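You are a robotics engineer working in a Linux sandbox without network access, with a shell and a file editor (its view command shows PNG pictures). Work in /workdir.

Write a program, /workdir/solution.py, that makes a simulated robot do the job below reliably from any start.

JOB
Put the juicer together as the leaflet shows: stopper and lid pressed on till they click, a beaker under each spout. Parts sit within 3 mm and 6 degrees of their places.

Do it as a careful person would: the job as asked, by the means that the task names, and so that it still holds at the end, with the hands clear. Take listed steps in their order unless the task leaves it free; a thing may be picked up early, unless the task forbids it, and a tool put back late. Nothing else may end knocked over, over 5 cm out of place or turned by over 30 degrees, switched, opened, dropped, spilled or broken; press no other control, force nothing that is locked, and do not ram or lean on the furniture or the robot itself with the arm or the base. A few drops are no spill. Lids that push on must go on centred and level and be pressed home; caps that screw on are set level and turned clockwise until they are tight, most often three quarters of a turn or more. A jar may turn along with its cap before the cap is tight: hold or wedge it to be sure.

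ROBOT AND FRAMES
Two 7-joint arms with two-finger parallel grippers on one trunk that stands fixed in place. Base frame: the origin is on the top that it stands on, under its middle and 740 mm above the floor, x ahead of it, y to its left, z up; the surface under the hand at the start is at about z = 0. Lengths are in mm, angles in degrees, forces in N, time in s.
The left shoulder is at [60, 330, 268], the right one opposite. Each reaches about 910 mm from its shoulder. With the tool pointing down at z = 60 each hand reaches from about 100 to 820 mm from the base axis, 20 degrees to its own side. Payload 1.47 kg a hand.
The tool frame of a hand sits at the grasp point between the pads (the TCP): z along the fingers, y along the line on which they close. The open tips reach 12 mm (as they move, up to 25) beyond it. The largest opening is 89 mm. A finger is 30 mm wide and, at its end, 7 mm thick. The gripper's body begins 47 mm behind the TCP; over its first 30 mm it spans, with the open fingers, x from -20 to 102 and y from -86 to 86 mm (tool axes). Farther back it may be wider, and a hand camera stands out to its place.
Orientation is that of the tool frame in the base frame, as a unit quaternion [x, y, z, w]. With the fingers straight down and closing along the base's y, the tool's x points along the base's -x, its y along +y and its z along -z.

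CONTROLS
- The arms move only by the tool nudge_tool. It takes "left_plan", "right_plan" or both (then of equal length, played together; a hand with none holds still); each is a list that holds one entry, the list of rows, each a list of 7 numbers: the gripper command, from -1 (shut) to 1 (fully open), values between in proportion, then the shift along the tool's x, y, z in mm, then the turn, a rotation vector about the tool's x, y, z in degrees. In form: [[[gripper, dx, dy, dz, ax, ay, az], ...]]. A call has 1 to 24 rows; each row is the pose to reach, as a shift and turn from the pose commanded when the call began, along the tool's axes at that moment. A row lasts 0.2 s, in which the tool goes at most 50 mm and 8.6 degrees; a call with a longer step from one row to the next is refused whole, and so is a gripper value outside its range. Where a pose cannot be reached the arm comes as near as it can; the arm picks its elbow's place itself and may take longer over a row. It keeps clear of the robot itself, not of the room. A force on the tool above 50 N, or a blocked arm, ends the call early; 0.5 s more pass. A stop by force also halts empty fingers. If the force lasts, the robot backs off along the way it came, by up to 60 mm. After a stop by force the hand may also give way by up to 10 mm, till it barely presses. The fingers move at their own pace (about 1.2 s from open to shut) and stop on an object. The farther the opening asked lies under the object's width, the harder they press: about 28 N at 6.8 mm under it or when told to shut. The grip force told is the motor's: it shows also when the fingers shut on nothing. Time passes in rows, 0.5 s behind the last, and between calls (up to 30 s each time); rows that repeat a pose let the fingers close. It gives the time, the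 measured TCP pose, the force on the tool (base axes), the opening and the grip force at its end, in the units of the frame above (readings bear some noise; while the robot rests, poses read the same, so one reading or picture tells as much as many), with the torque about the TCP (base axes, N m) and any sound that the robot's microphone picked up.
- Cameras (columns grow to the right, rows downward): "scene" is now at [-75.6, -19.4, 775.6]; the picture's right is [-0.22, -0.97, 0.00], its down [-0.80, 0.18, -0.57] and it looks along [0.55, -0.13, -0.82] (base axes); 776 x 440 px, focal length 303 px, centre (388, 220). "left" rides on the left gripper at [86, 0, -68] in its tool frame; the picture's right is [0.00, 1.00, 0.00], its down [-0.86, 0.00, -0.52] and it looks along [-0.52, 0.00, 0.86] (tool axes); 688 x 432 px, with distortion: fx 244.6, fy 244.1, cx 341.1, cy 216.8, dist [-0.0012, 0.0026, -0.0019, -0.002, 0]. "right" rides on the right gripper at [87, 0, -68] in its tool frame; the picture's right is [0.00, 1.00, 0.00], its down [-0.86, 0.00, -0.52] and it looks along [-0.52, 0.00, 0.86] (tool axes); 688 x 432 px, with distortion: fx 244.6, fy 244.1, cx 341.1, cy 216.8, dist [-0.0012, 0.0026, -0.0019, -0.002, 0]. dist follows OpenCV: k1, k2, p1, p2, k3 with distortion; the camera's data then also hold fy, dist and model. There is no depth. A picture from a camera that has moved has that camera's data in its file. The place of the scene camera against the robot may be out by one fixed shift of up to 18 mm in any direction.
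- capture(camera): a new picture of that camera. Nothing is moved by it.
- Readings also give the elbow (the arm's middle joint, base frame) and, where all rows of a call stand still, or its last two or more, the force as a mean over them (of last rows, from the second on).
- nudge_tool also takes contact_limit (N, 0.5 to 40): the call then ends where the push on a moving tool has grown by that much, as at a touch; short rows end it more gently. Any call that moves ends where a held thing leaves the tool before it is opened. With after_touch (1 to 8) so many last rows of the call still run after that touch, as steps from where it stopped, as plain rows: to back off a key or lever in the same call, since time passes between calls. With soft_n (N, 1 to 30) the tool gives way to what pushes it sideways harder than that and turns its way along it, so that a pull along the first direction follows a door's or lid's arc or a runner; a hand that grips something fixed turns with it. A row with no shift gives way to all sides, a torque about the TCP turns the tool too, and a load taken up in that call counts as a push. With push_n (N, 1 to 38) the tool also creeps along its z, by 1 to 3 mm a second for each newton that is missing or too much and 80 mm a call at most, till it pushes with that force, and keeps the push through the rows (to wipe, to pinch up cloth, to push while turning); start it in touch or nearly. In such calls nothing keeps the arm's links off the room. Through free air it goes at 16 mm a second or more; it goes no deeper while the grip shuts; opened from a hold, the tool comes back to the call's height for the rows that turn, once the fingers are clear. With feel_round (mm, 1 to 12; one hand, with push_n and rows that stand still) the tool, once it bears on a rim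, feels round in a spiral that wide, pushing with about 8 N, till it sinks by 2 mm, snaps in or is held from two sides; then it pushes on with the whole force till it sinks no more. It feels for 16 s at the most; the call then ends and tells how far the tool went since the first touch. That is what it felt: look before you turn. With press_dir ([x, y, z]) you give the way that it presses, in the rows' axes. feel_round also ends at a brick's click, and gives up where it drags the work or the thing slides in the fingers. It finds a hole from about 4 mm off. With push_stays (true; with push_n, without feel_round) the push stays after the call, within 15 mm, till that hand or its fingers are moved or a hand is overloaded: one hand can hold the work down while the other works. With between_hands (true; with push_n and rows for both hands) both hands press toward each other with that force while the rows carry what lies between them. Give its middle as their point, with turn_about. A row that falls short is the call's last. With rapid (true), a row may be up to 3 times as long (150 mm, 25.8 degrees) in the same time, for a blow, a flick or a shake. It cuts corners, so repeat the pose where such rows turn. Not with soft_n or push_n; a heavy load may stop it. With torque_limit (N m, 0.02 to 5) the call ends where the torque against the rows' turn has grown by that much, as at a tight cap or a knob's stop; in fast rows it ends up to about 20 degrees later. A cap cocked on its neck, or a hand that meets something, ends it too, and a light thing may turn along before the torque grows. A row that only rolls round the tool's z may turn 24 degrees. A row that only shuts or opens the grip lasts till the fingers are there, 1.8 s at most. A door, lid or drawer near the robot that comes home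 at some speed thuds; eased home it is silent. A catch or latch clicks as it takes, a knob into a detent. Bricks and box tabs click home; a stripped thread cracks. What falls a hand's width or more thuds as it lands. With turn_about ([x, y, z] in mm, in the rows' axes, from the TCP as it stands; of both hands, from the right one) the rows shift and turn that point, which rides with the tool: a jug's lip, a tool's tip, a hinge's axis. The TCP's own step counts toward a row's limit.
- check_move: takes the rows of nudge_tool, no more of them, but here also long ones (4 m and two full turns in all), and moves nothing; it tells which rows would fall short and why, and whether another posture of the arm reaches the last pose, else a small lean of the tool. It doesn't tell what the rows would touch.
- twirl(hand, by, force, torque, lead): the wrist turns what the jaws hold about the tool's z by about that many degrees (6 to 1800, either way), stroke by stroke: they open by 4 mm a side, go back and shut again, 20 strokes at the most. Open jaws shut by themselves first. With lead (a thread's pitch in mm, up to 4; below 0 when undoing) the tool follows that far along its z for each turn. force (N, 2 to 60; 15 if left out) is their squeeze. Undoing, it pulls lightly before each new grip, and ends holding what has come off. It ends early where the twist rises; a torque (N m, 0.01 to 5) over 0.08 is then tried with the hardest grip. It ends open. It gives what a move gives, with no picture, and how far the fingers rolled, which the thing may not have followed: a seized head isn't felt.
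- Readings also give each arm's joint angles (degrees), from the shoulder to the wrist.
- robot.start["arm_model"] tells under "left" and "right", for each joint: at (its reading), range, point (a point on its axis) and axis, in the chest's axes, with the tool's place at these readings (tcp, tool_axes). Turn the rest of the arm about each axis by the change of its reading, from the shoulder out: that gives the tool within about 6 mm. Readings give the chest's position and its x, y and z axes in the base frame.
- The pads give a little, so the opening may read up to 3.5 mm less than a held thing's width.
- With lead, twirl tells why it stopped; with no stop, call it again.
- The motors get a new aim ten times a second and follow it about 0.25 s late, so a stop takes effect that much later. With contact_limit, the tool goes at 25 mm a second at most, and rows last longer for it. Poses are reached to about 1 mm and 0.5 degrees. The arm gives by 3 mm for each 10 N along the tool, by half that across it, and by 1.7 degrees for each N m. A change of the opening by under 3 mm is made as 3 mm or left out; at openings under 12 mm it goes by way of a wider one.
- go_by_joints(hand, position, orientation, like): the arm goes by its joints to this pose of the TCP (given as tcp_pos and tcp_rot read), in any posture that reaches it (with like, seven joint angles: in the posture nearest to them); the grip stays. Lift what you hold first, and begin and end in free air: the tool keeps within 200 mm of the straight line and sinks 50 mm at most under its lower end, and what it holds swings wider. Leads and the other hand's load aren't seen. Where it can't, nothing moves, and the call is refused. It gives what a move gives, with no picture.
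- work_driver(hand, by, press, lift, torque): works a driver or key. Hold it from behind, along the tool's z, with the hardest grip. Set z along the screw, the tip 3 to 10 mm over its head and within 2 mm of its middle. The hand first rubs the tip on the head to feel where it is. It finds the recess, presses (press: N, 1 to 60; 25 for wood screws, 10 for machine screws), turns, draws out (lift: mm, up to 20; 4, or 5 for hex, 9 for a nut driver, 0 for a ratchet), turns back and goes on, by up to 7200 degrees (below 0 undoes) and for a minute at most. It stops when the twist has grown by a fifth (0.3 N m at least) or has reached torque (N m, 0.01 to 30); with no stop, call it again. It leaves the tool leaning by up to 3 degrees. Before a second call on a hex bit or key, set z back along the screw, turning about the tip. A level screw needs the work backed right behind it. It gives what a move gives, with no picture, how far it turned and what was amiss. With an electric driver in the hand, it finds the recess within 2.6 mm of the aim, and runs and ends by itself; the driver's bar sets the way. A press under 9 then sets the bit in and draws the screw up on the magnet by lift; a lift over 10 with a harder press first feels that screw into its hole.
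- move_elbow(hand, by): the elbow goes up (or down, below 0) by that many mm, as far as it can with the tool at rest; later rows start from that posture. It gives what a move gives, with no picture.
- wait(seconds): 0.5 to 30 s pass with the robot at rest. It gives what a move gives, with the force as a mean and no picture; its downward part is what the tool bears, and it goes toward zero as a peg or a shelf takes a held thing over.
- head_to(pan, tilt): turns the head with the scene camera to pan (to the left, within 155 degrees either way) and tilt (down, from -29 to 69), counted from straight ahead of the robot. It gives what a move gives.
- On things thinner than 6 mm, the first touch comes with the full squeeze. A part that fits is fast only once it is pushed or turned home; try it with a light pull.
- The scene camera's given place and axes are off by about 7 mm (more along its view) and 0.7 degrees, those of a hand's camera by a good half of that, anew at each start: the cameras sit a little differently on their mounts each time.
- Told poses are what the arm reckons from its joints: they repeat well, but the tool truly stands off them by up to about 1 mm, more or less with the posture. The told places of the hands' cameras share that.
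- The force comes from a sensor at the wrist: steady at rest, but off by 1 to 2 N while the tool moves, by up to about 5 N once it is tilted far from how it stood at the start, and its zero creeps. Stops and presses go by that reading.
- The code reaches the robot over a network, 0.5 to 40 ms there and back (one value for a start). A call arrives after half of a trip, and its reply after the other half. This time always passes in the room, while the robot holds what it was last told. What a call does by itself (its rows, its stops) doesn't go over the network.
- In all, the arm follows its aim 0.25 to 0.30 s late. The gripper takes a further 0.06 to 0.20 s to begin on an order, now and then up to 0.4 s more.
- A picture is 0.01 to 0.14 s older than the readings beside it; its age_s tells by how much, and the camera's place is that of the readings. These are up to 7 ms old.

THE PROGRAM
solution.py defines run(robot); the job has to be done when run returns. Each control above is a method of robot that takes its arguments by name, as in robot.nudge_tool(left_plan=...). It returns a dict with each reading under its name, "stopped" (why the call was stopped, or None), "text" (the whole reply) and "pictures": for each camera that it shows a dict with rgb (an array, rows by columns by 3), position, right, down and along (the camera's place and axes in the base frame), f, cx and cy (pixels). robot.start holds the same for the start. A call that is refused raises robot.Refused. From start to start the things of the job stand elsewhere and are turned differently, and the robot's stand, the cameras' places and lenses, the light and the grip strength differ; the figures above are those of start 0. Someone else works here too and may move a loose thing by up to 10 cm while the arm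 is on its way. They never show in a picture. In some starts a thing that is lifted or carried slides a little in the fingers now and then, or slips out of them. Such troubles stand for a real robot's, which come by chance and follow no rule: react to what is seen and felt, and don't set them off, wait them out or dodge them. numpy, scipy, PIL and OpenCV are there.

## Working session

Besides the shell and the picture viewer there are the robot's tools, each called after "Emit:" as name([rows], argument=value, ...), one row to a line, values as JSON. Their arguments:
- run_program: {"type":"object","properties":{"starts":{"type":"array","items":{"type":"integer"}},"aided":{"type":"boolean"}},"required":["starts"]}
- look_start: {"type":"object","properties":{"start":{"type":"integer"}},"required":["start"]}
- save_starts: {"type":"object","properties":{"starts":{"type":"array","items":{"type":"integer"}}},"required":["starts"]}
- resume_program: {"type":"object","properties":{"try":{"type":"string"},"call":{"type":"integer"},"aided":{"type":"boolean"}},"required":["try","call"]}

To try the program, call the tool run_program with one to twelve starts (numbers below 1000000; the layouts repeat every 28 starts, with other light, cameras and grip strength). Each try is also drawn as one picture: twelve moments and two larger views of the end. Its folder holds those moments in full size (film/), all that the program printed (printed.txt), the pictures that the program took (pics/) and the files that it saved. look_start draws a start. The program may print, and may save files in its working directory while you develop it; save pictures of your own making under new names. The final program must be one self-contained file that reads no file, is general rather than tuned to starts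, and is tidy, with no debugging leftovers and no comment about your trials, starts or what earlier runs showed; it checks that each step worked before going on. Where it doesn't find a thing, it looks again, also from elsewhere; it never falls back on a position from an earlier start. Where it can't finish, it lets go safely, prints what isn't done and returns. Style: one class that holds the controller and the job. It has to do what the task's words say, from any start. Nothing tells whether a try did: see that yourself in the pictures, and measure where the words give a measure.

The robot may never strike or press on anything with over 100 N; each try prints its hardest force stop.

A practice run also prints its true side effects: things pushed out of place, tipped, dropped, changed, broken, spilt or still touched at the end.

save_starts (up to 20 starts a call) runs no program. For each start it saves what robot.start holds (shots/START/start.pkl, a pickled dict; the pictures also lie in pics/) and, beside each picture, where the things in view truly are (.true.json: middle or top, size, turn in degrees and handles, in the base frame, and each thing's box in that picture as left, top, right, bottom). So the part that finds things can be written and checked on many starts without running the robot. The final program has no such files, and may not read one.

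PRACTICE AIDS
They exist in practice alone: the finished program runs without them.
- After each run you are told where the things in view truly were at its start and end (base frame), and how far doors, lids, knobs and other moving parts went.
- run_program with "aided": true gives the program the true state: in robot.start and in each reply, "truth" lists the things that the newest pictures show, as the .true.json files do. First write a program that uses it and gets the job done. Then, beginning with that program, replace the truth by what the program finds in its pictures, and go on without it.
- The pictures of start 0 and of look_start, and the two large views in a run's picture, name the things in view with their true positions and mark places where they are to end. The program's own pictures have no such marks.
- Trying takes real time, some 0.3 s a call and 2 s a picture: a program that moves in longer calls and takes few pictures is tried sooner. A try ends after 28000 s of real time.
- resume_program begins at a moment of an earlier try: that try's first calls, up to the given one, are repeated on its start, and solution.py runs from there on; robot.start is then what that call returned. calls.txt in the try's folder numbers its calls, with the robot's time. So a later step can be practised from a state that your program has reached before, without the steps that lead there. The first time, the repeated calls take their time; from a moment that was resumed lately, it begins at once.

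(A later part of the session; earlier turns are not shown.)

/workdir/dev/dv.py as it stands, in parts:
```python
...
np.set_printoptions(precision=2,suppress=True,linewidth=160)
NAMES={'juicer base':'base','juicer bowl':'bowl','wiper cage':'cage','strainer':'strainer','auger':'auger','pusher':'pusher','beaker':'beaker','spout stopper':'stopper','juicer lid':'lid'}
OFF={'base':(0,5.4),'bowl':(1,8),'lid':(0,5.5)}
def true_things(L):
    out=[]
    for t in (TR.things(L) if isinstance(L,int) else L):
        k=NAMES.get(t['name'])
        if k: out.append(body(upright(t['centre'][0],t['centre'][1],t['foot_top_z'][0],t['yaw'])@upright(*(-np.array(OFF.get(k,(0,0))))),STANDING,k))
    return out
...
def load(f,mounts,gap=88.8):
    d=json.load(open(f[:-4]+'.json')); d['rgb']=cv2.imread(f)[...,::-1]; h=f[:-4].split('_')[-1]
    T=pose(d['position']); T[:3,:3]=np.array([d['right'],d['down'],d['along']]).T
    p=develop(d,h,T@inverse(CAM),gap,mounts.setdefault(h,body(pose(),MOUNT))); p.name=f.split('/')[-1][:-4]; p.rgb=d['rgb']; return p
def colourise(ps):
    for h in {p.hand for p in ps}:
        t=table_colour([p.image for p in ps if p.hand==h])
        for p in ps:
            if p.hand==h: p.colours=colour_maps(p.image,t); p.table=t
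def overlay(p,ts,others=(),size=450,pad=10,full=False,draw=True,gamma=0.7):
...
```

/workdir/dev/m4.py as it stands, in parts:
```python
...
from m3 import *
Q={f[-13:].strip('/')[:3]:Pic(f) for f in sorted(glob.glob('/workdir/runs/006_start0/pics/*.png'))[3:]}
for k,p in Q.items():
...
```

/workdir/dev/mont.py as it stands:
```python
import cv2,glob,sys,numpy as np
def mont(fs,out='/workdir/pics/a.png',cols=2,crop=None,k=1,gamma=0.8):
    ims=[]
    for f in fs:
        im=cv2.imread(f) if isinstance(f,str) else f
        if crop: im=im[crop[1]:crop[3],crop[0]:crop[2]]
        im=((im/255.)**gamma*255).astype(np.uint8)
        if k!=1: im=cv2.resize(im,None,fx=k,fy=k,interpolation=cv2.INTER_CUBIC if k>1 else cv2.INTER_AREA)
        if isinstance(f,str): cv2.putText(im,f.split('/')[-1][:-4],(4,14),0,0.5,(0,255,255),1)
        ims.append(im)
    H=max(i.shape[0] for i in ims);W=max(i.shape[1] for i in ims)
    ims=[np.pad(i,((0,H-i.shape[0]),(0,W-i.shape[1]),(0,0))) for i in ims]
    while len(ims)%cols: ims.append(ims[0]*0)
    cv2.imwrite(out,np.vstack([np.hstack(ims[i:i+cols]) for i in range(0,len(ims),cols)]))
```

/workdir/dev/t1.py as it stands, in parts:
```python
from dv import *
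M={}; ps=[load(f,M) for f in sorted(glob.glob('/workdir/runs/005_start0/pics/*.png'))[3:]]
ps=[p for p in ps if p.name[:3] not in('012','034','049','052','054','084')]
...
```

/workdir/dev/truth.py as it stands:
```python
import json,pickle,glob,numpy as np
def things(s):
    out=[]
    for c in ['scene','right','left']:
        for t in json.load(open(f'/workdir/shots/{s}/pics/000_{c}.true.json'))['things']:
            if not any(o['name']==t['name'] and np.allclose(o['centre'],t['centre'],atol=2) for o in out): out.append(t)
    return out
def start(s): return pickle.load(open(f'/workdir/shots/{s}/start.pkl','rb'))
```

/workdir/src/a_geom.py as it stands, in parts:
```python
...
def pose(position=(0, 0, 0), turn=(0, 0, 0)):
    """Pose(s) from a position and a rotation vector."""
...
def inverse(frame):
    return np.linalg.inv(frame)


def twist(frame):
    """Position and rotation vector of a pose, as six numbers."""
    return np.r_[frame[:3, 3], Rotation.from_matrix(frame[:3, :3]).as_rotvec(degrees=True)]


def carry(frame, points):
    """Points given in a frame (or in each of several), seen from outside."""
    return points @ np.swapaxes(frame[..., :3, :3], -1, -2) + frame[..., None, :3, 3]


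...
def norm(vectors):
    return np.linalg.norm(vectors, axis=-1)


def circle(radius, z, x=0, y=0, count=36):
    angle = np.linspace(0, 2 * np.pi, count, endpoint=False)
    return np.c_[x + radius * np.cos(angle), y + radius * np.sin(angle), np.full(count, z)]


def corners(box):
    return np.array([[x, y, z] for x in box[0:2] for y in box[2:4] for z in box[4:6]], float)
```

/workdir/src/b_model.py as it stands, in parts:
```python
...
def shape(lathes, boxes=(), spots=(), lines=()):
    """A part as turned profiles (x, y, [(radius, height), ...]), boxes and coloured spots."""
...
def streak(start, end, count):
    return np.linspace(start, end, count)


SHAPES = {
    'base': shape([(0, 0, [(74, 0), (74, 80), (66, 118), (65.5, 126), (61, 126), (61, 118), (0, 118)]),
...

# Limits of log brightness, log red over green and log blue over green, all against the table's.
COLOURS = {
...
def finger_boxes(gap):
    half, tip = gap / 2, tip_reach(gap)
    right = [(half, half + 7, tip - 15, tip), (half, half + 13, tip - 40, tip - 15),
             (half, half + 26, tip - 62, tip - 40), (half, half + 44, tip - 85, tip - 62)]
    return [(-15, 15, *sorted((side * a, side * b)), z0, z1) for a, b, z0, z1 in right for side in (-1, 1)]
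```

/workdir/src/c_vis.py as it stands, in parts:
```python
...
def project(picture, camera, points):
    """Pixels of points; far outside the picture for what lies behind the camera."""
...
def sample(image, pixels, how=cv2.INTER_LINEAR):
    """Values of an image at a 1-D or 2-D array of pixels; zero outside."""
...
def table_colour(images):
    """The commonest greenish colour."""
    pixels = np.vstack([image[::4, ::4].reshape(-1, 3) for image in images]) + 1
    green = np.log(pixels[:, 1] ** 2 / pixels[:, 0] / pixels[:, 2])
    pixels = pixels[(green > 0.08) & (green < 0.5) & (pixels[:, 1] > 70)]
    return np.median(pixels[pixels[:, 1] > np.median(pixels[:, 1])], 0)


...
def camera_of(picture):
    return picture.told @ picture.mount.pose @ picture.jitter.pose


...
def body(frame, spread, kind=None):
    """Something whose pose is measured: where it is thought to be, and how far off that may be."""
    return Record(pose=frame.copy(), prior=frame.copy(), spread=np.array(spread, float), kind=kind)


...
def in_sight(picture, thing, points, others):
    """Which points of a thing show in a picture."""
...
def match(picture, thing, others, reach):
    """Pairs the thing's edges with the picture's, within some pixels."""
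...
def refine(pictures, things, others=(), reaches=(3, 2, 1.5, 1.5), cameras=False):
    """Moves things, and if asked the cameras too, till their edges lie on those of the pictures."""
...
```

View /workdir/pics/a.png

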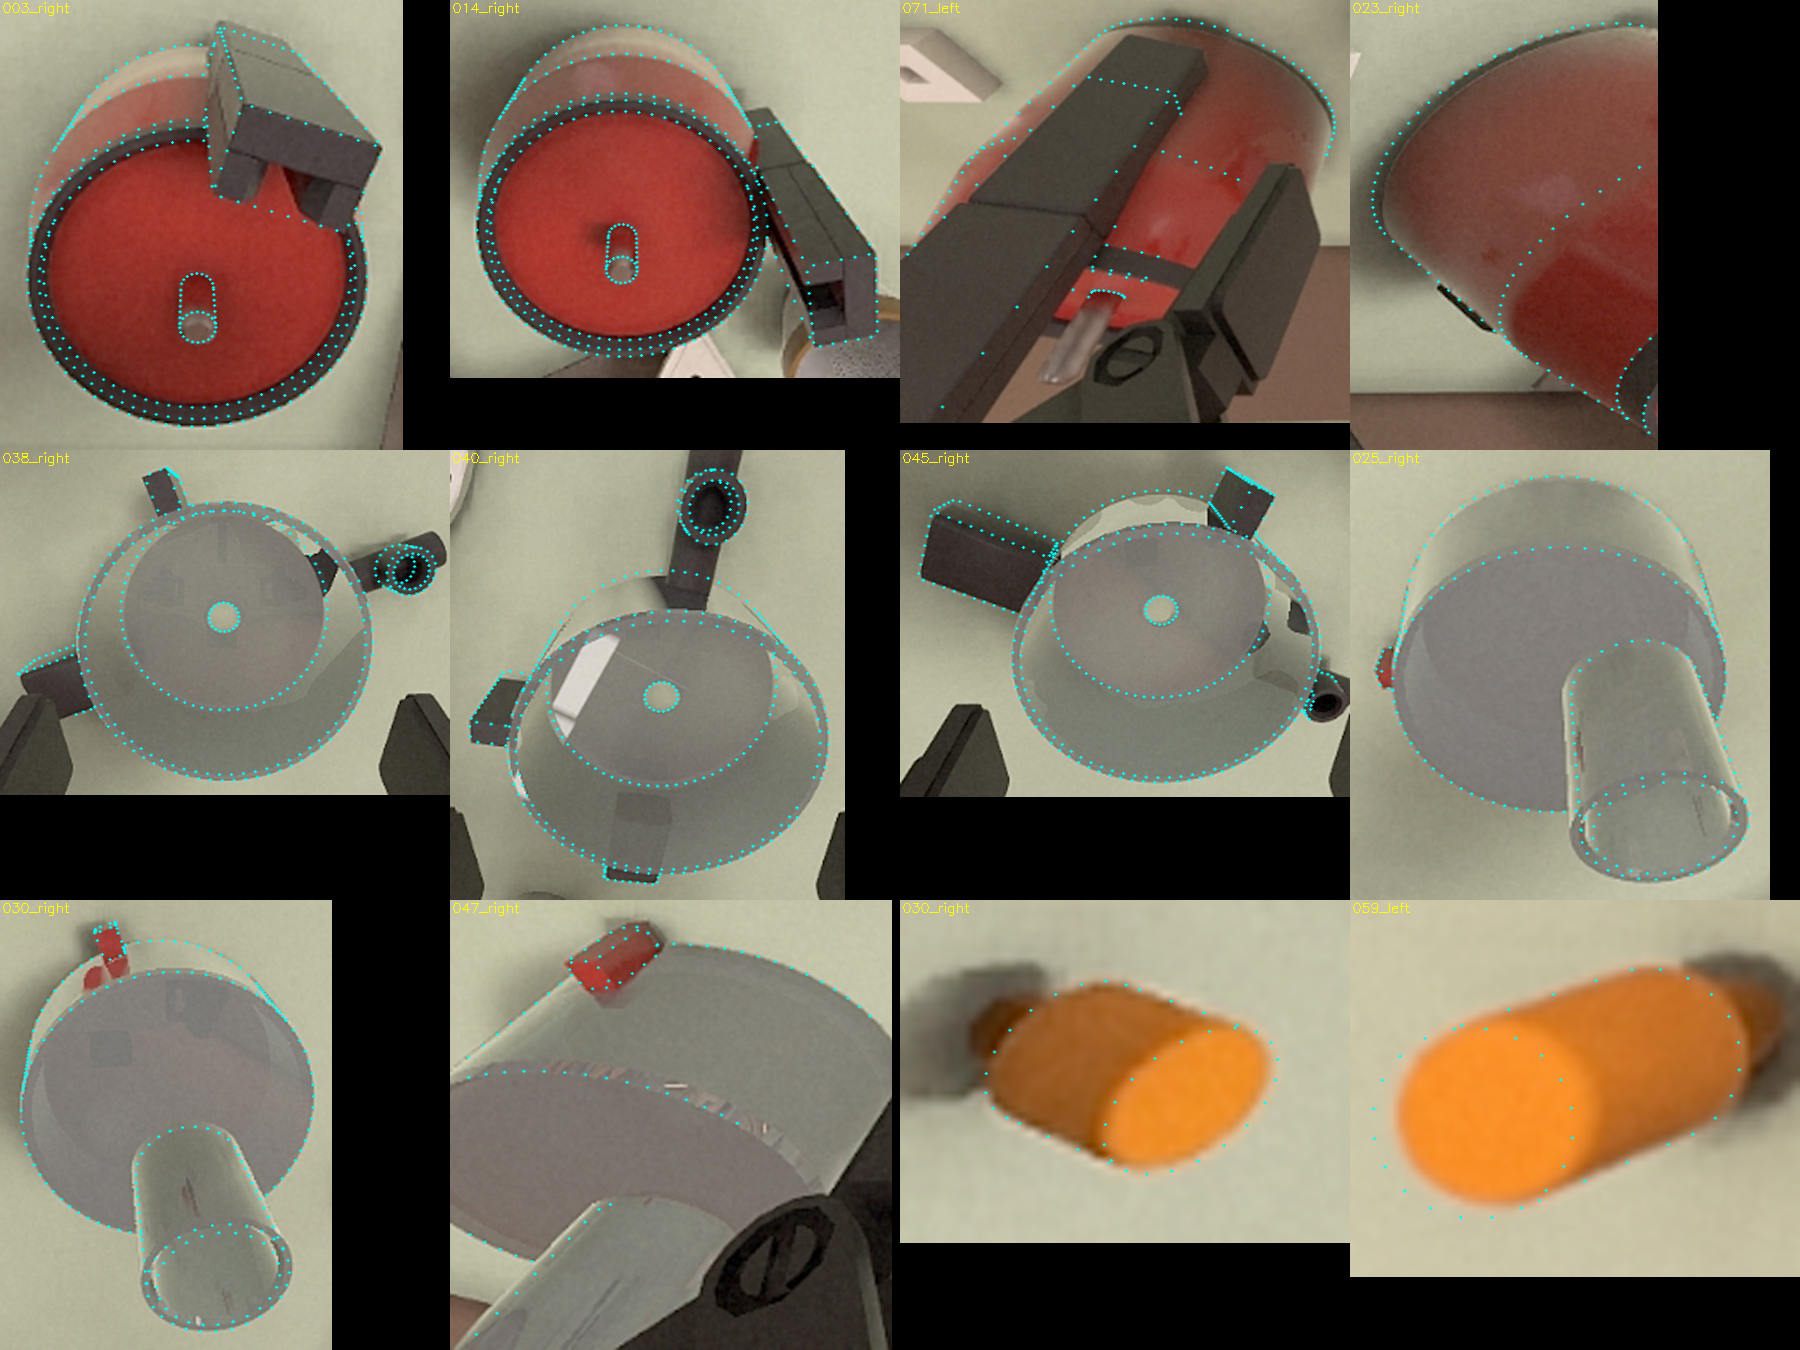

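View /workdir/pics/b.png

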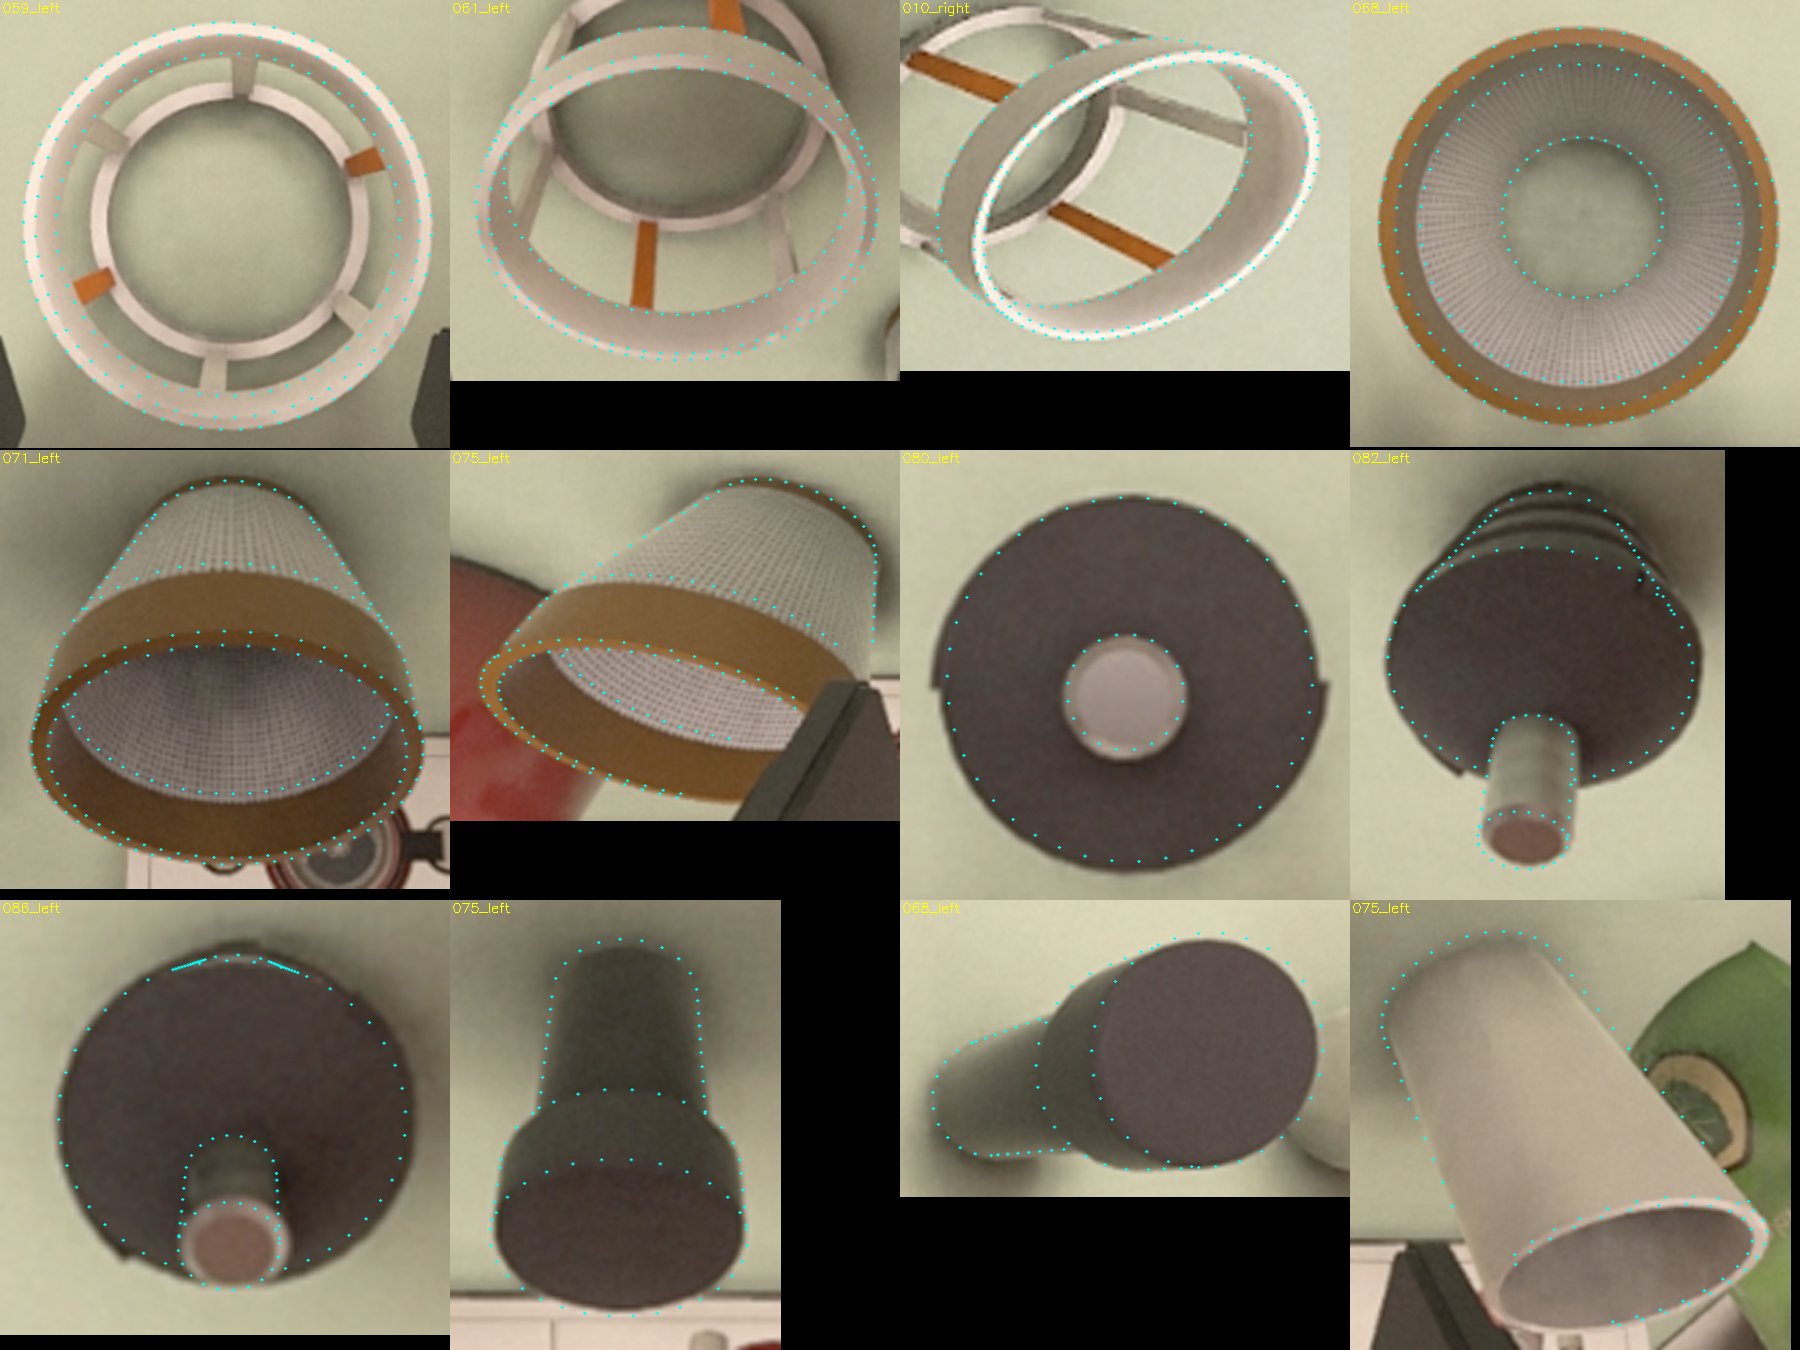

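```bash
cd /workdir && cat > dev/t2.py <<'EOF'
from dv import *
M={}; fs=sorted(glob.glob('/workdir/runs/005_start0/pics/*.png'))[3:]
fs=[f for f in fs if f.split('/')[-1][:3] not in('012','034','049','052','054','084')]+[f for f in sorted(glob.glob('/workdir/runs/006_start0/pics/*.png')) if 'scene' not in f][:10]+sorted(glob.glob('/workdir/runs/006_start0/pics/*left.png'))[-4:]
ps=[load(f,M) for f in fs]
M['right'].pose=pose([-1.5,0.03,5.28],[-0.19,-0.42,0.25]); M['left'].pose=pose([3,0.49,-3.6],[0.2,0,-0.06])
T=true_things(0)
PR={'base':[(0,0,[[74,0],[74,80],[66,118],[65.5,126],[61,126],[61,118],[0,118]]),(0,0,[[6.5,118],[6.5,148],[0,148]])],
'bowl':[(0,0,[[8.2,4],[56.4,4],[56.4,62],[59.4,62],[59.4,0]]),(87,0,[[10.6,27],[10.6,40.3],[7.8,40.3]])],
'stopper':[(0,0,[[11,10],[11,26],[0,26]])],
'cage':[(0,0,[[53.5,55],[53.5,71],[50.3,71],[50.3,55]]),(0,0,[[51,0],[51,8],[45,8],[45,0]])],
'strainer':[(0,0,[[30,0],[46.5,64],[47.5,85],[43.6,85],[43.6,65],[27,0]])],
'auger':[(0,0,[[22,0],[35.5,50],[8.5,72],[8.7,96],[0,98]])],
'lid':[(0,0,[[64.5,0],[60.2,52.5],[0,52.5]]),(0,-28,[[23.2,52.5],[23.2,115],[20,115]])],
'pusher':[(0,0,[[18.5,0],[18.5,60],[25,60],[24.5,78],[0,78]])],
'beaker':[(0,0,[[25,0],[28,100],[25.8,100],[23,4]])]}
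def rebuild():
    for k,v in PR.items():
        o=SHAPES[k]; SHAPES[k]=shape([(x,y,[tuple(q) for q in pr]) for x,y,pr in v],o.boxes,o.spots)
for it in range(6):
    rebuild(); refine(ps,T,cameras=True,reaches=(4,2) if it==0 else (2,))
    for k,v in PR.items():
        rows=[];err=[];W=[]
        verts=[(li,vi) for li,(x,y,pr) in enumerate(v) for vi in range(len(pr))]
        for p in ps:
            for t in T:
                if t.kind!=k: continue
                pts,found,nor,w=match(p,t,T,3 if it<2 else 2)
                if len(pts)<6: continue
                cam=camera_of(p); f=lambda q:((project(p,cam,carry(t.pose,q))-found)*nor).sum(1)
                e=f(pts); J=np.zeros((len(pts),len(verts),2)); done=np.zeros(len(pts),bool)
                dz=(f(pts+[0,0,.1])-e)*10
                for li,(x,y,pr) in enumerate(v):
                    d=pts-[x,y,0]; d[:,2]=0; r=norm(d); dr=(f(pts+.1*d/r[:,None])-e)*10
                    for vi,q in enumerate(pr):
                        m=(abs(r-q[0])<1e-4)&(abs(pts[:,2]-q[1])<1e-4); J[m,verts.index((li,vi))]=np.c_[dr,dz][m]; done|=m
                    for vi,(a,b) in enumerate(zip(pr,pr[1:])):
                        if abs(a[1]-b[1])<9: continue
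                        s=(pts[:,2]-a[1])/(b[1]-a[1]); m=~done&(s>0)&(s<1)&(abs(r-a[0]-s*(b[0]-a[0]))<1e-4)
                        J[m,verts.index((li,vi)),0]=(dr*(1-s))[m]; J[m,verts.index((li,vi+1)),0]=(dr*s)[m]
                rows.append(J.reshape(len(pts),-1)); err.append(e); W.append(w/(1+(e/0.7)**2))
        J=np.vstack(rows); e=np.concatenate(err); w=np.concatenate(W)
        lam=np.full((len(verts),2),3.)
        for i,(li,vi) in enumerate(verts):
            z=v[li][2][vi][1]
            if z==0 or (li==0 and k!='base' and z==max(q[1] for q in v[0][2]) and k!='lid') or z==115: lam[i,1]=1e6
        d=-np.linalg.solve((J.T*w)@J+np.diag(lam.ravel()),(J.T*w)@e).reshape(-1,2)
        for (li,vi),dd in zip(verts,d):
            q=v[li][2][vi]
            if q[0]: q[0]+=dd[0]; q[1]+=dd[1]*(q[1]!=0)
        if it==5:
            cnt=(np.abs(J.reshape(len(J),-1,2)).sum(2)>0).T@w
            print(k,'med',np.median(abs(e)).round(2),[[(round(float(q[0]),1),round(float(q[1]),1)) for q in pr] for x,y,pr in v],cnt.round())
for h in M: print(h,twist(M[h].pose))
for t in T: print(t.kind,twist(inverse(t.prior)@t.pose)[[0,1,5]])
J=np.array([twist(p.jitter.pose) for p in ps]); print(J.std(0),abs(J).max(0))
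P={p.name[:3]:p for p in ps[::-1]}; K={t.kind:t for t in T[::-1]}
S=[('cage','059'),('cage','061'),('stopper','059'),('strainer','068'),('strainer','071'),('base','071'),('auger','080'),('auger','082'),('auger','086'),('pusher','075'),('pusher','068'),('beaker','075')]
mont([overlay(P[n],[K[k]],T,size=360) for k,n in S],cols=4,gamma=1,out='/workdir/pics/b.png')
EOF
cd dev && python3 t2.py
```

```text
base med 0.26 [[(73.0, 0.0), (73.9, 82.5), (65.6, 118.0), (65.4, 126.0), (61.9, 126.0), (58.5, 118.1), (0.0, 118.0)], [(6.7, 118.1), (6.7, 147.8), (0.0, 148.0)]] [292. 239. 169. 475. 293. 389.   0.  51.  53.   0.]
bowl med 0.38 [[(8.3, 3.6), (54.3, 4.9), (56.4, 62.0), (59.5, 61.8), (57.8, 0.0)], [(10.7, 26.4), (10.4, 40.0), (7.8, 40.4)]] [ 38. 169. 246. 469. 171.  33.  77.  49.]
stopper med 0.2 [[(10.9, 9.9), (10.7, 25.0), (0.0, 26.0)]] [164. 264.   0.]
cage med 0.18 [[(53.4, 54.8), (53.6, 71.0), (50.3, 71.0), (49.1, 54.8)], [(50.8, 0.0), (53.1, 8.7), (46.9, 8.8), (46.6, 0.0)]] [254. 733. 572. 265. 105. 523. 476. 172.]
strainer med 0.17 [[(31.2, 0.0), (47.6, 65.9), (47.7, 84.9), (43.8, 85.0), (44.0, 65.7), (29.3, 0.0)]] [228. 458. 639. 534. 258.  70.]
auger med 0.34 [[(23.4, 0.0), (36.2, 52.0), (8.9, 72.2), (9.0, 96.3), (0.0, 98.0)]] [109. 246.  68.  84.   0.]
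lid med 0.28 [[(64.5, 0.0), (60.0, 52.7), (0.0, 52.5)], [(23.1, 52.2), (23.2, 114.9), (20.9, 115.2)]] [356. 521.   0. 116. 192.  60.]
pusher med 0.31 [[(18.1, 0.0), (19.7, 60.0), (24.8, 60.0), (24.4, 77.1), (0.0, 78.0)]] [208. 142. 181. 279.   0.]
beaker med 0.29 [[(25.6, 0.0), (28.7, 100.0), (25.8, 100.0), (23.0, 4.0)]] [338. 381. 171.   0.]
right [-1.41 -0.08  5.4  -0.18 -0.5   0.24]
left [ 3.01  0.7  -3.56  0.24  0.02 -0.15]
base [ 0.61  0.28 -0.09]
bowl [-0.99  0.39 -0.53]
cage [ 1.22 -0.4   6.97]
strainer [ -0.42  -0.9  -10.3 ]
auger [ -1.18  -0.7  -41.09]
pusher [ 0.12 -0.27 11.87]
beaker [-0.94 -1.02  0.99]
beaker [  0.01   0.13 -15.81]
stopper [ 0.47  0.13 -1.75]
lid [-0.38 -0.04 -0.47]
[0.22 0.28 0.3  0.03 0.04 0.02] [0.61 0.76 0.83 0.06 0.12 0.08]
```

View /workdir/pics/b.png

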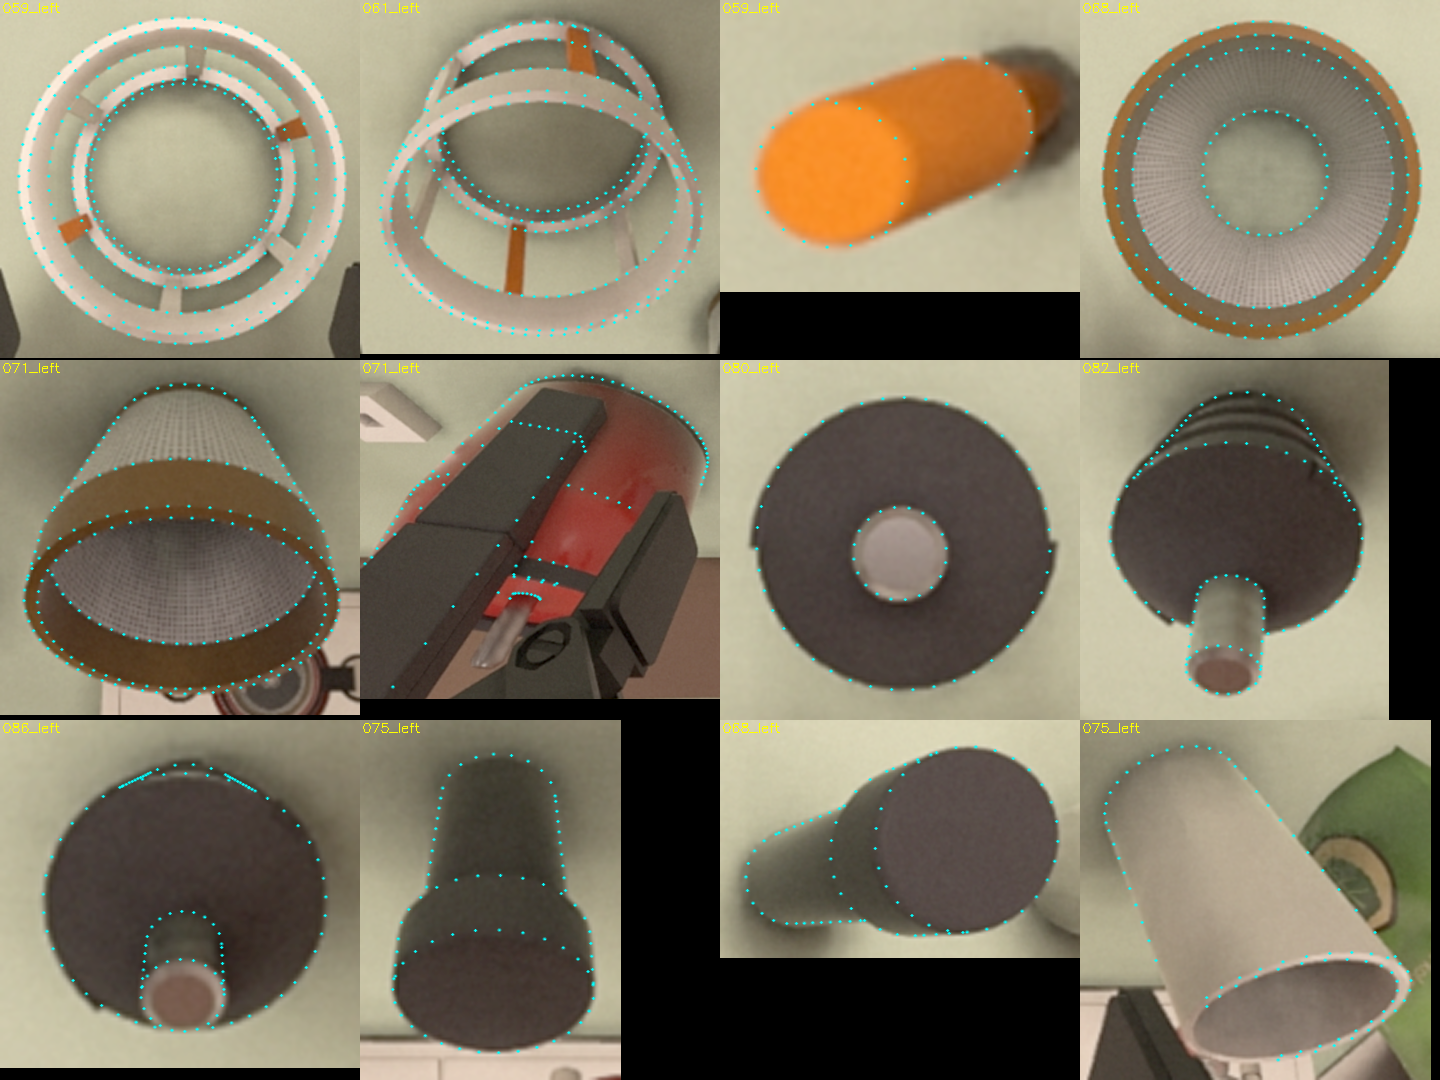

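```bash
cd /workdir && python3 - <<'EOF'
s=open('src/b_model.py').read()
a=s.index("SHAPES = {"); b=s.index("# Limits of log")
s=s[:a]+'''# A part's frame stands under its axis. The tower of the base, the key of the bowl and the tab of the lid
# lie along +y, the juice spout along +x and the wipers of the cage along x.
SHAPES = {
    'base': shape([(0, 0, [(73, 0), (74, 82), (65.5, 118), (65.5, 126), (61.5, 126), (58.6, 118), (0, 118)]),
                   (0, 0, [(6.6, 118), (6.6, 148), (0, 148)])],
                  [(-17, 17, 66, 87.7, 118, 198), (-15, 15, 74, 86, 20, 118)],
                  [('red', circle(35, 119, count=16)), ('dark', streak((-12, 83, 199), (12, 83, 199), 8))]),
    'bowl': shape([(0, 0, [(8.3, 4), (54.4, 4), (56.4, 62), (59.5, 62), (57.8, 0)]),
                   (87, 0, [(10.5, 27), (10.5, 40.2), (7.8, 40.2), (7.8, 27)])],
                  [(-4.5, 4.5, 59.4, 75.3, 8, 54.7), (-105, -59.4, -15, 15, 9, 31)],
                  [('dark', streak((-70, 0, 32), (-100, 0, 32), 6)), ('dark', streak((0, 65, 55), (0, 71, 55), 3)),
                   ('dark', streak((66, 0, 28), (102, 0, 28), 6)), ('glass', circle(30, 5, count=12))]),
    'stopper': shape([(0, 0, [(10.9, 10), (10.8, 25.5), (0, 25.5)])], spots=[('orange', circle(6, 26, count=8))]),
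    'cage': shape([(0, 0, [(53.4, 55), (53.6, 71), (50.3, 71), (49.3, 55)]),
                   (0, 0, [(51.5, 0), (53, 8.7), (46.9, 8.7), (46.7, 0)])],
                  spots=[('white', circle(52, 71.1, count=24))]
                  + [('orange', streak((x, 0, 16), (x, 0, 48), 5)) for x in (-50, 50)]),
    'strainer': shape([(0, 0, [(31.2, 0), (47.6, 65.8), (47.7, 85), (43.8, 85), (44, 65.8), (29.3, 0)])],
                      spots=[('brown', circle(45.7, 85.1))]),
    'auger': shape([(0, 0, [(23.4, 0), (36, 52), (8.9, 72), (9, 96.5), (0, 98)])],
                   spots=[('dark', circle(24, 62, count=16))]),
    'lid': shape([(0, 0, [(64.5, 0), (60.1, 52.6), (0, 52.6)]),
                  (0, -28, [(23.1, 52.6), (23.2, 115), (20.7, 115)])],
                 [(-4.5, 4.5, 64, 75.6, 4, 22)],
                 [('red', streak((0, 67, 22.1), (0, 73, 22.1), 4)), ('glass', circle(45, 53, count=12))]),
    'pusher': shape([(0, 0, [(18.1, 0), (19.4, 60), (24.8, 60), (24.5, 77.3), (0, 77.3)])],
                    spots=[('dark', circle(16, 78, count=16))]),
    'beaker': shape([(0, 0, [(25.6, 0), (28.6, 100), (25.8, 100), (23, 4), (0, 4)])],
                    spots=[('white', circle(27.2, 100.1))]),
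}

'''+s[b:]
open('src/b_model.py','w').write(s)
EOF
cat > dev/t3.py <<'EOF'
from dv import *
from collections import defaultdict
ST=defaultdict(list)
for s in (31,35,36,41,47,55):
    M={}; ps=[load(f,M) for f in sorted(glob.glob(f'/workdir/runs/009_start{s}/pics/*.png'))[3:]]; colourise(ps)
    T=true_things(s%28)
    refine(ps,T,cameras=True,reaches=(6,4,3,2,1.5))
    print(s,len(T),{h:twist(M[h].pose) for h in M},ps[0].table,ps[-1].table,[int(table_colour([p.image])[1]) for p in ps])
    print('   ',' '.join(f"{t.kind[:4]}({d[0]:.1f},{d[1]:.1f})" for t in T for d in [t.pose[:2,3]-t.prior[:2,3]]))
    for p in ps:
        L=np.log((p.image+8)/(p.table+8))
        for t in T:
            if norm(t.pose[:3,3]-camera_of(p)[:3,3])>620: continue
            for name,sp in SHAPES[t.kind].spots:
                sp=sp[in_sight(p,t,sp,T)]
                if len(sp): v=sample(L.astype(np.float32),project(p,camera_of(p),carry(t.pose,sp))); ST[t.kind,name,s].append(np.c_[v[:,1],v[:,0]-v[:,1],v[:,2]-v[:,1]])
            sp=circle(SHAPES[t.kind].rings[0][2]+70,0); sp=sp[in_sight(p,t,sp,T)]
            if len(sp): v=sample(L.astype(np.float32),project(p,camera_of(p),carry(t.pose,sp))); ST['-','table',s].append(np.c_[v[:,1],v[:,0]-v[:,1],v[:,2]-v[:,1]])
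for k in sorted({k[:2] for k in ST}):
    a=np.array([np.percentile(np.vstack(v),[15,50,85],axis=0) for kk,v in ST.items() if kk[:2]==k])
    print(k,'lo',a[:,0].min(0),'med',a[:,1].min(0),a[:,1].max(0),'hi',a[:,2].max(0))
EOF
cd dev && python3 t3.py
```

```text
31 10 {'right': array([-2.43, -0.74, -5.84,  0.25, -0.34,  0.08]), 'left': array([ 4.37,  0.93,  3.42,  0.21, -0.06, -0.31])} [169.67 165.01 138.96] [183.74 169.79 135.69] [167, 166, 169, 162, 165, 156, 174, 162, 163, 176, 166, 175]
    base(-0.7,-0.5) bowl(-1.5,-0.7) cage(-0.5,-0.5) stra(0.5,-0.6) auge(-0.0,-0.2) push(-0.3,-0.0) beak(-0.1,-0.9) beak(-0.6,-0.6) stop(-0.5,-0.1) lid(0.2,-0.3)
35 10 {'right': array([ 3.81, -4.18,  4.2 , -0.02, -0.34, -0.05]), 'left': array([-0.68, -2.99, -4.92,  0.36,  0.2 , -0.04])} [176.69 176.26 144.33] [155.39 158.72 130.76] [167, 164, 170, 190, 177, 174, 171, 153, 142, 141, 152, 167]
    base(-1.8,-1.2) bowl(-0.0,-1.9) cage(-0.7,-0.4) stra(-0.5,-0.3) auge(-0.2,-0.5) push(-0.4,-0.6) beak(-0.2,-0.2) beak(-1.1,-1.5) stop(-0.2,-0.7) lid(-0.0,-1.1)
36 10 {'right': array([ 0.81,  3.78,  3.7 ,  0.21,  0.01, -0.22]), 'left': array([ 0.32,  1.33, -1.27, -0.41, -0.25,  0.02])} [170.78 162.84 128.45] [167.17 165.69 135.11] [165, 160, 165, 137, 155, 163, 163, 160, 182, 165, 166, 160]
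    base(-1.3,0.4) bowl(-2.5,0.0) cage(-1.3,0.3) stra(-0.8,-0.2) auge(-1.0,-0.2) push(-1.2,0.2) beak(-0.8,0.5) beak(-1.9,0.3) stop(-1.3,0.8) lid(-0.6,0.8)
41 10 {'right': array([-1.56,  0.2 ,  1.17,  0.31,  0.03,  0.13]), 'left': array([-2.65,  4.41,  4.11,  0.49, -0.2 , -0.11])} [155.28 158.47 130.36] [169.25 164.49 132.66] [158, 147, 155, 152, 167, 169, 165, 159, 170, 168, 151, 166]
    base(-1.0,-0.6) bowl(-1.8,1.2) cage(-0.7,0.1) stra(-0.0,-0.0) auge(-0.3,-0.3) push(-0.0,-0.7) beak(0.4,-0.4) beak(-0.7,-0.2) stop(-0.8,-0.0) lid(-0.4,-0.7)
47 10 {'right': array([ 0.37, -0.07, -0.41,  0.26, -0.23,  0.14]), 'left': array([  2.36,  -0.54, -13.48,   0.1 ,  -0.14,  -0.4 ])} [148.52 147.92 119.71] [160.28 156.79 124.33] [154, 146, 157, 142, 144, 145, 159, 143, 174, 163, 149, 155]
    base(-0.2,-0.3) bowl(-0.6,-1.5) cage(-1.2,-0.5) stra(-0.5,0.8) auge(-0.4,-0.1) push(-1.3,0.2) beak(-0.8,-0.6) beak(0.4,0.6) stop(0.0,0.3) lid(-0.2,0.1)
55 10 {'right': array([ 0.63,  3.85, -0.57,  0.48,  0.17, -0.14]), 'left': array([ 3.41,  1.52,  1.16,  0.03,  0.  , -0.21])} [208.43 172.67 128.25] [150.21 146.68 119.95] [182, 150, 176, 155, 174, 169, 144, 146, 155, 138, 140, 161]
    base(0.6,-0.8) bowl(-0.2,-1.7) cage(0.3,-0.7) stra(0.1,-0.3) auge(0.3,-0.6) push(-0.6,-0.7) beak(0.5,-1.1) beak(0.3,-0.6) stop(0.6,-0.7) lid(-0.1,-1.3)
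('-', 'table') lo [-0.32 -0.01 -0.02] med [-0.12  0.   -0.01] [-0.05  0.   -0.  ] hi [0.04 0.02 0.01]
('auger', 'dark') lo [-1.56  0.11  0.06] med [-1.46  0.14  0.12] [-1.29  0.15  0.15] hi [-1.16  0.19  0.17]
('base', 'dark') lo [-1.56  0.09  0.07] med [-1.52  0.13  0.1 ] [-1.27  0.19  0.16] hi [-1.02  0.21  0.18]
('base', 'red') lo [-1.78  0.82 -0.03] med [-1.72  1.09 -0.01] [-1.27  1.39  0.08] hi [-0.99  1.42  0.13]
('beaker', 'white') lo [-0.23  0.06  0.06] med [-0.12  0.08  0.07] [-0.07  0.09  0.08] hi [0.06 0.11 0.1 ]
('bowl', 'dark') lo [-1.67  0.09  0.05] med [-1.55  0.11  0.13] [-1.22  0.14  0.15] hi [-0.9   0.17  0.18]
('bowl', 'glass') lo [-0.71  0.02  0.09] med [-0.57  0.02  0.09] [-0.47  0.06  0.12] hi [-0.43  0.06  0.12]
('cage', 'orange') lo [-1.    0.   -0.38] med [-0.86  0.03 -0.34] [-0.09  0.48  0.02] hi [-0.01  0.53  0.08]
('cage', 'white') lo [-0.11  0.03  0.07] med [-0.01  0.05  0.08] [0.15 0.08 0.09] hi [0.24 0.1  0.11]
('lid', 'glass') lo [-0.71  0.01  0.09] med [-0.6   0.02  0.14] [-0.51  0.04  0.15] hi [-0.5   0.06  0.15]
('lid', 'red') lo [-1.71  0.5  -0.09] med [-1.52  0.74 -0.04] [-1.16  1.07  0.01] hi [-0.92  1.16  0.05]
('pusher', 'dark') lo [-1.55  0.12  0.11] med [-1.41  0.14  0.15] [-1.29  0.16  0.17] hi [-1.22  0.18  0.18]
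('stopper', 'orange') lo [-0.68  0.57 -1.26] med [-0.53  0.58 -1.11] [-0.39  0.73 -0.84] hi [-0.32  0.78 -0.6 ]
('strainer', 'brown') lo [-1.04  0.17 -0.31] med [-0.94  0.24 -0.22] [-0.69  0.28 -0.16] hi [-0.55  0.34 -0.1 ]
```

```bash
cd /workdir && cat > dev/t4.py <<'EOF'
from dv import *
M={'right':body(pose([-1.41,-0.08,5.4],[-0.18,-0.5,0.24]),MOUNT),'left':body(pose([3.01,0.7,-3.56],[0.24,0.02,-0.15]),MOUNT)}
ims=[]
for f in ['005_start0/pics/042_right','005_start0/pics/059_left']:
    p=load(f'/workdir/runs/{f}.png',M); print(twist(inverse(p.tool)@p.told))
    for side,(x0,x1) in ((-1,(60,290)),(1,(400,630))):
        k=4; im=cv2.resize(p.rgb[250:432,x0:x1,::-1],None,fx=k,fy=k,interpolation=cv2.INTER_CUBIC); im=((im/255.)**0.55*255).astype(np.uint8)
        if side==1:
          for b in finger_boxes(88.8)[:4]:
            c=(project(p,camera_of(p),carry(p.tool,corners(b)))-[x0,250]+.5)*k-.5
            for i in range(8):
                for bit in (1,2,4):
                    if not i&bit: cv2.line(im,tuple(c[i].astype(int)),tuple(c[i|bit].astype(int)),(255,255,0),1,cv2.LINE_AA)
        ims.append(im)
mont(ims,cols=2,gamma=1)
EOF
cd dev && python3 t4.py
```

```text
[ 86.5   0.  -68.  -24.3 -24.3  87.6]
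[ 86.5  -0.  -68.  -24.3 -24.3  87.6]
```

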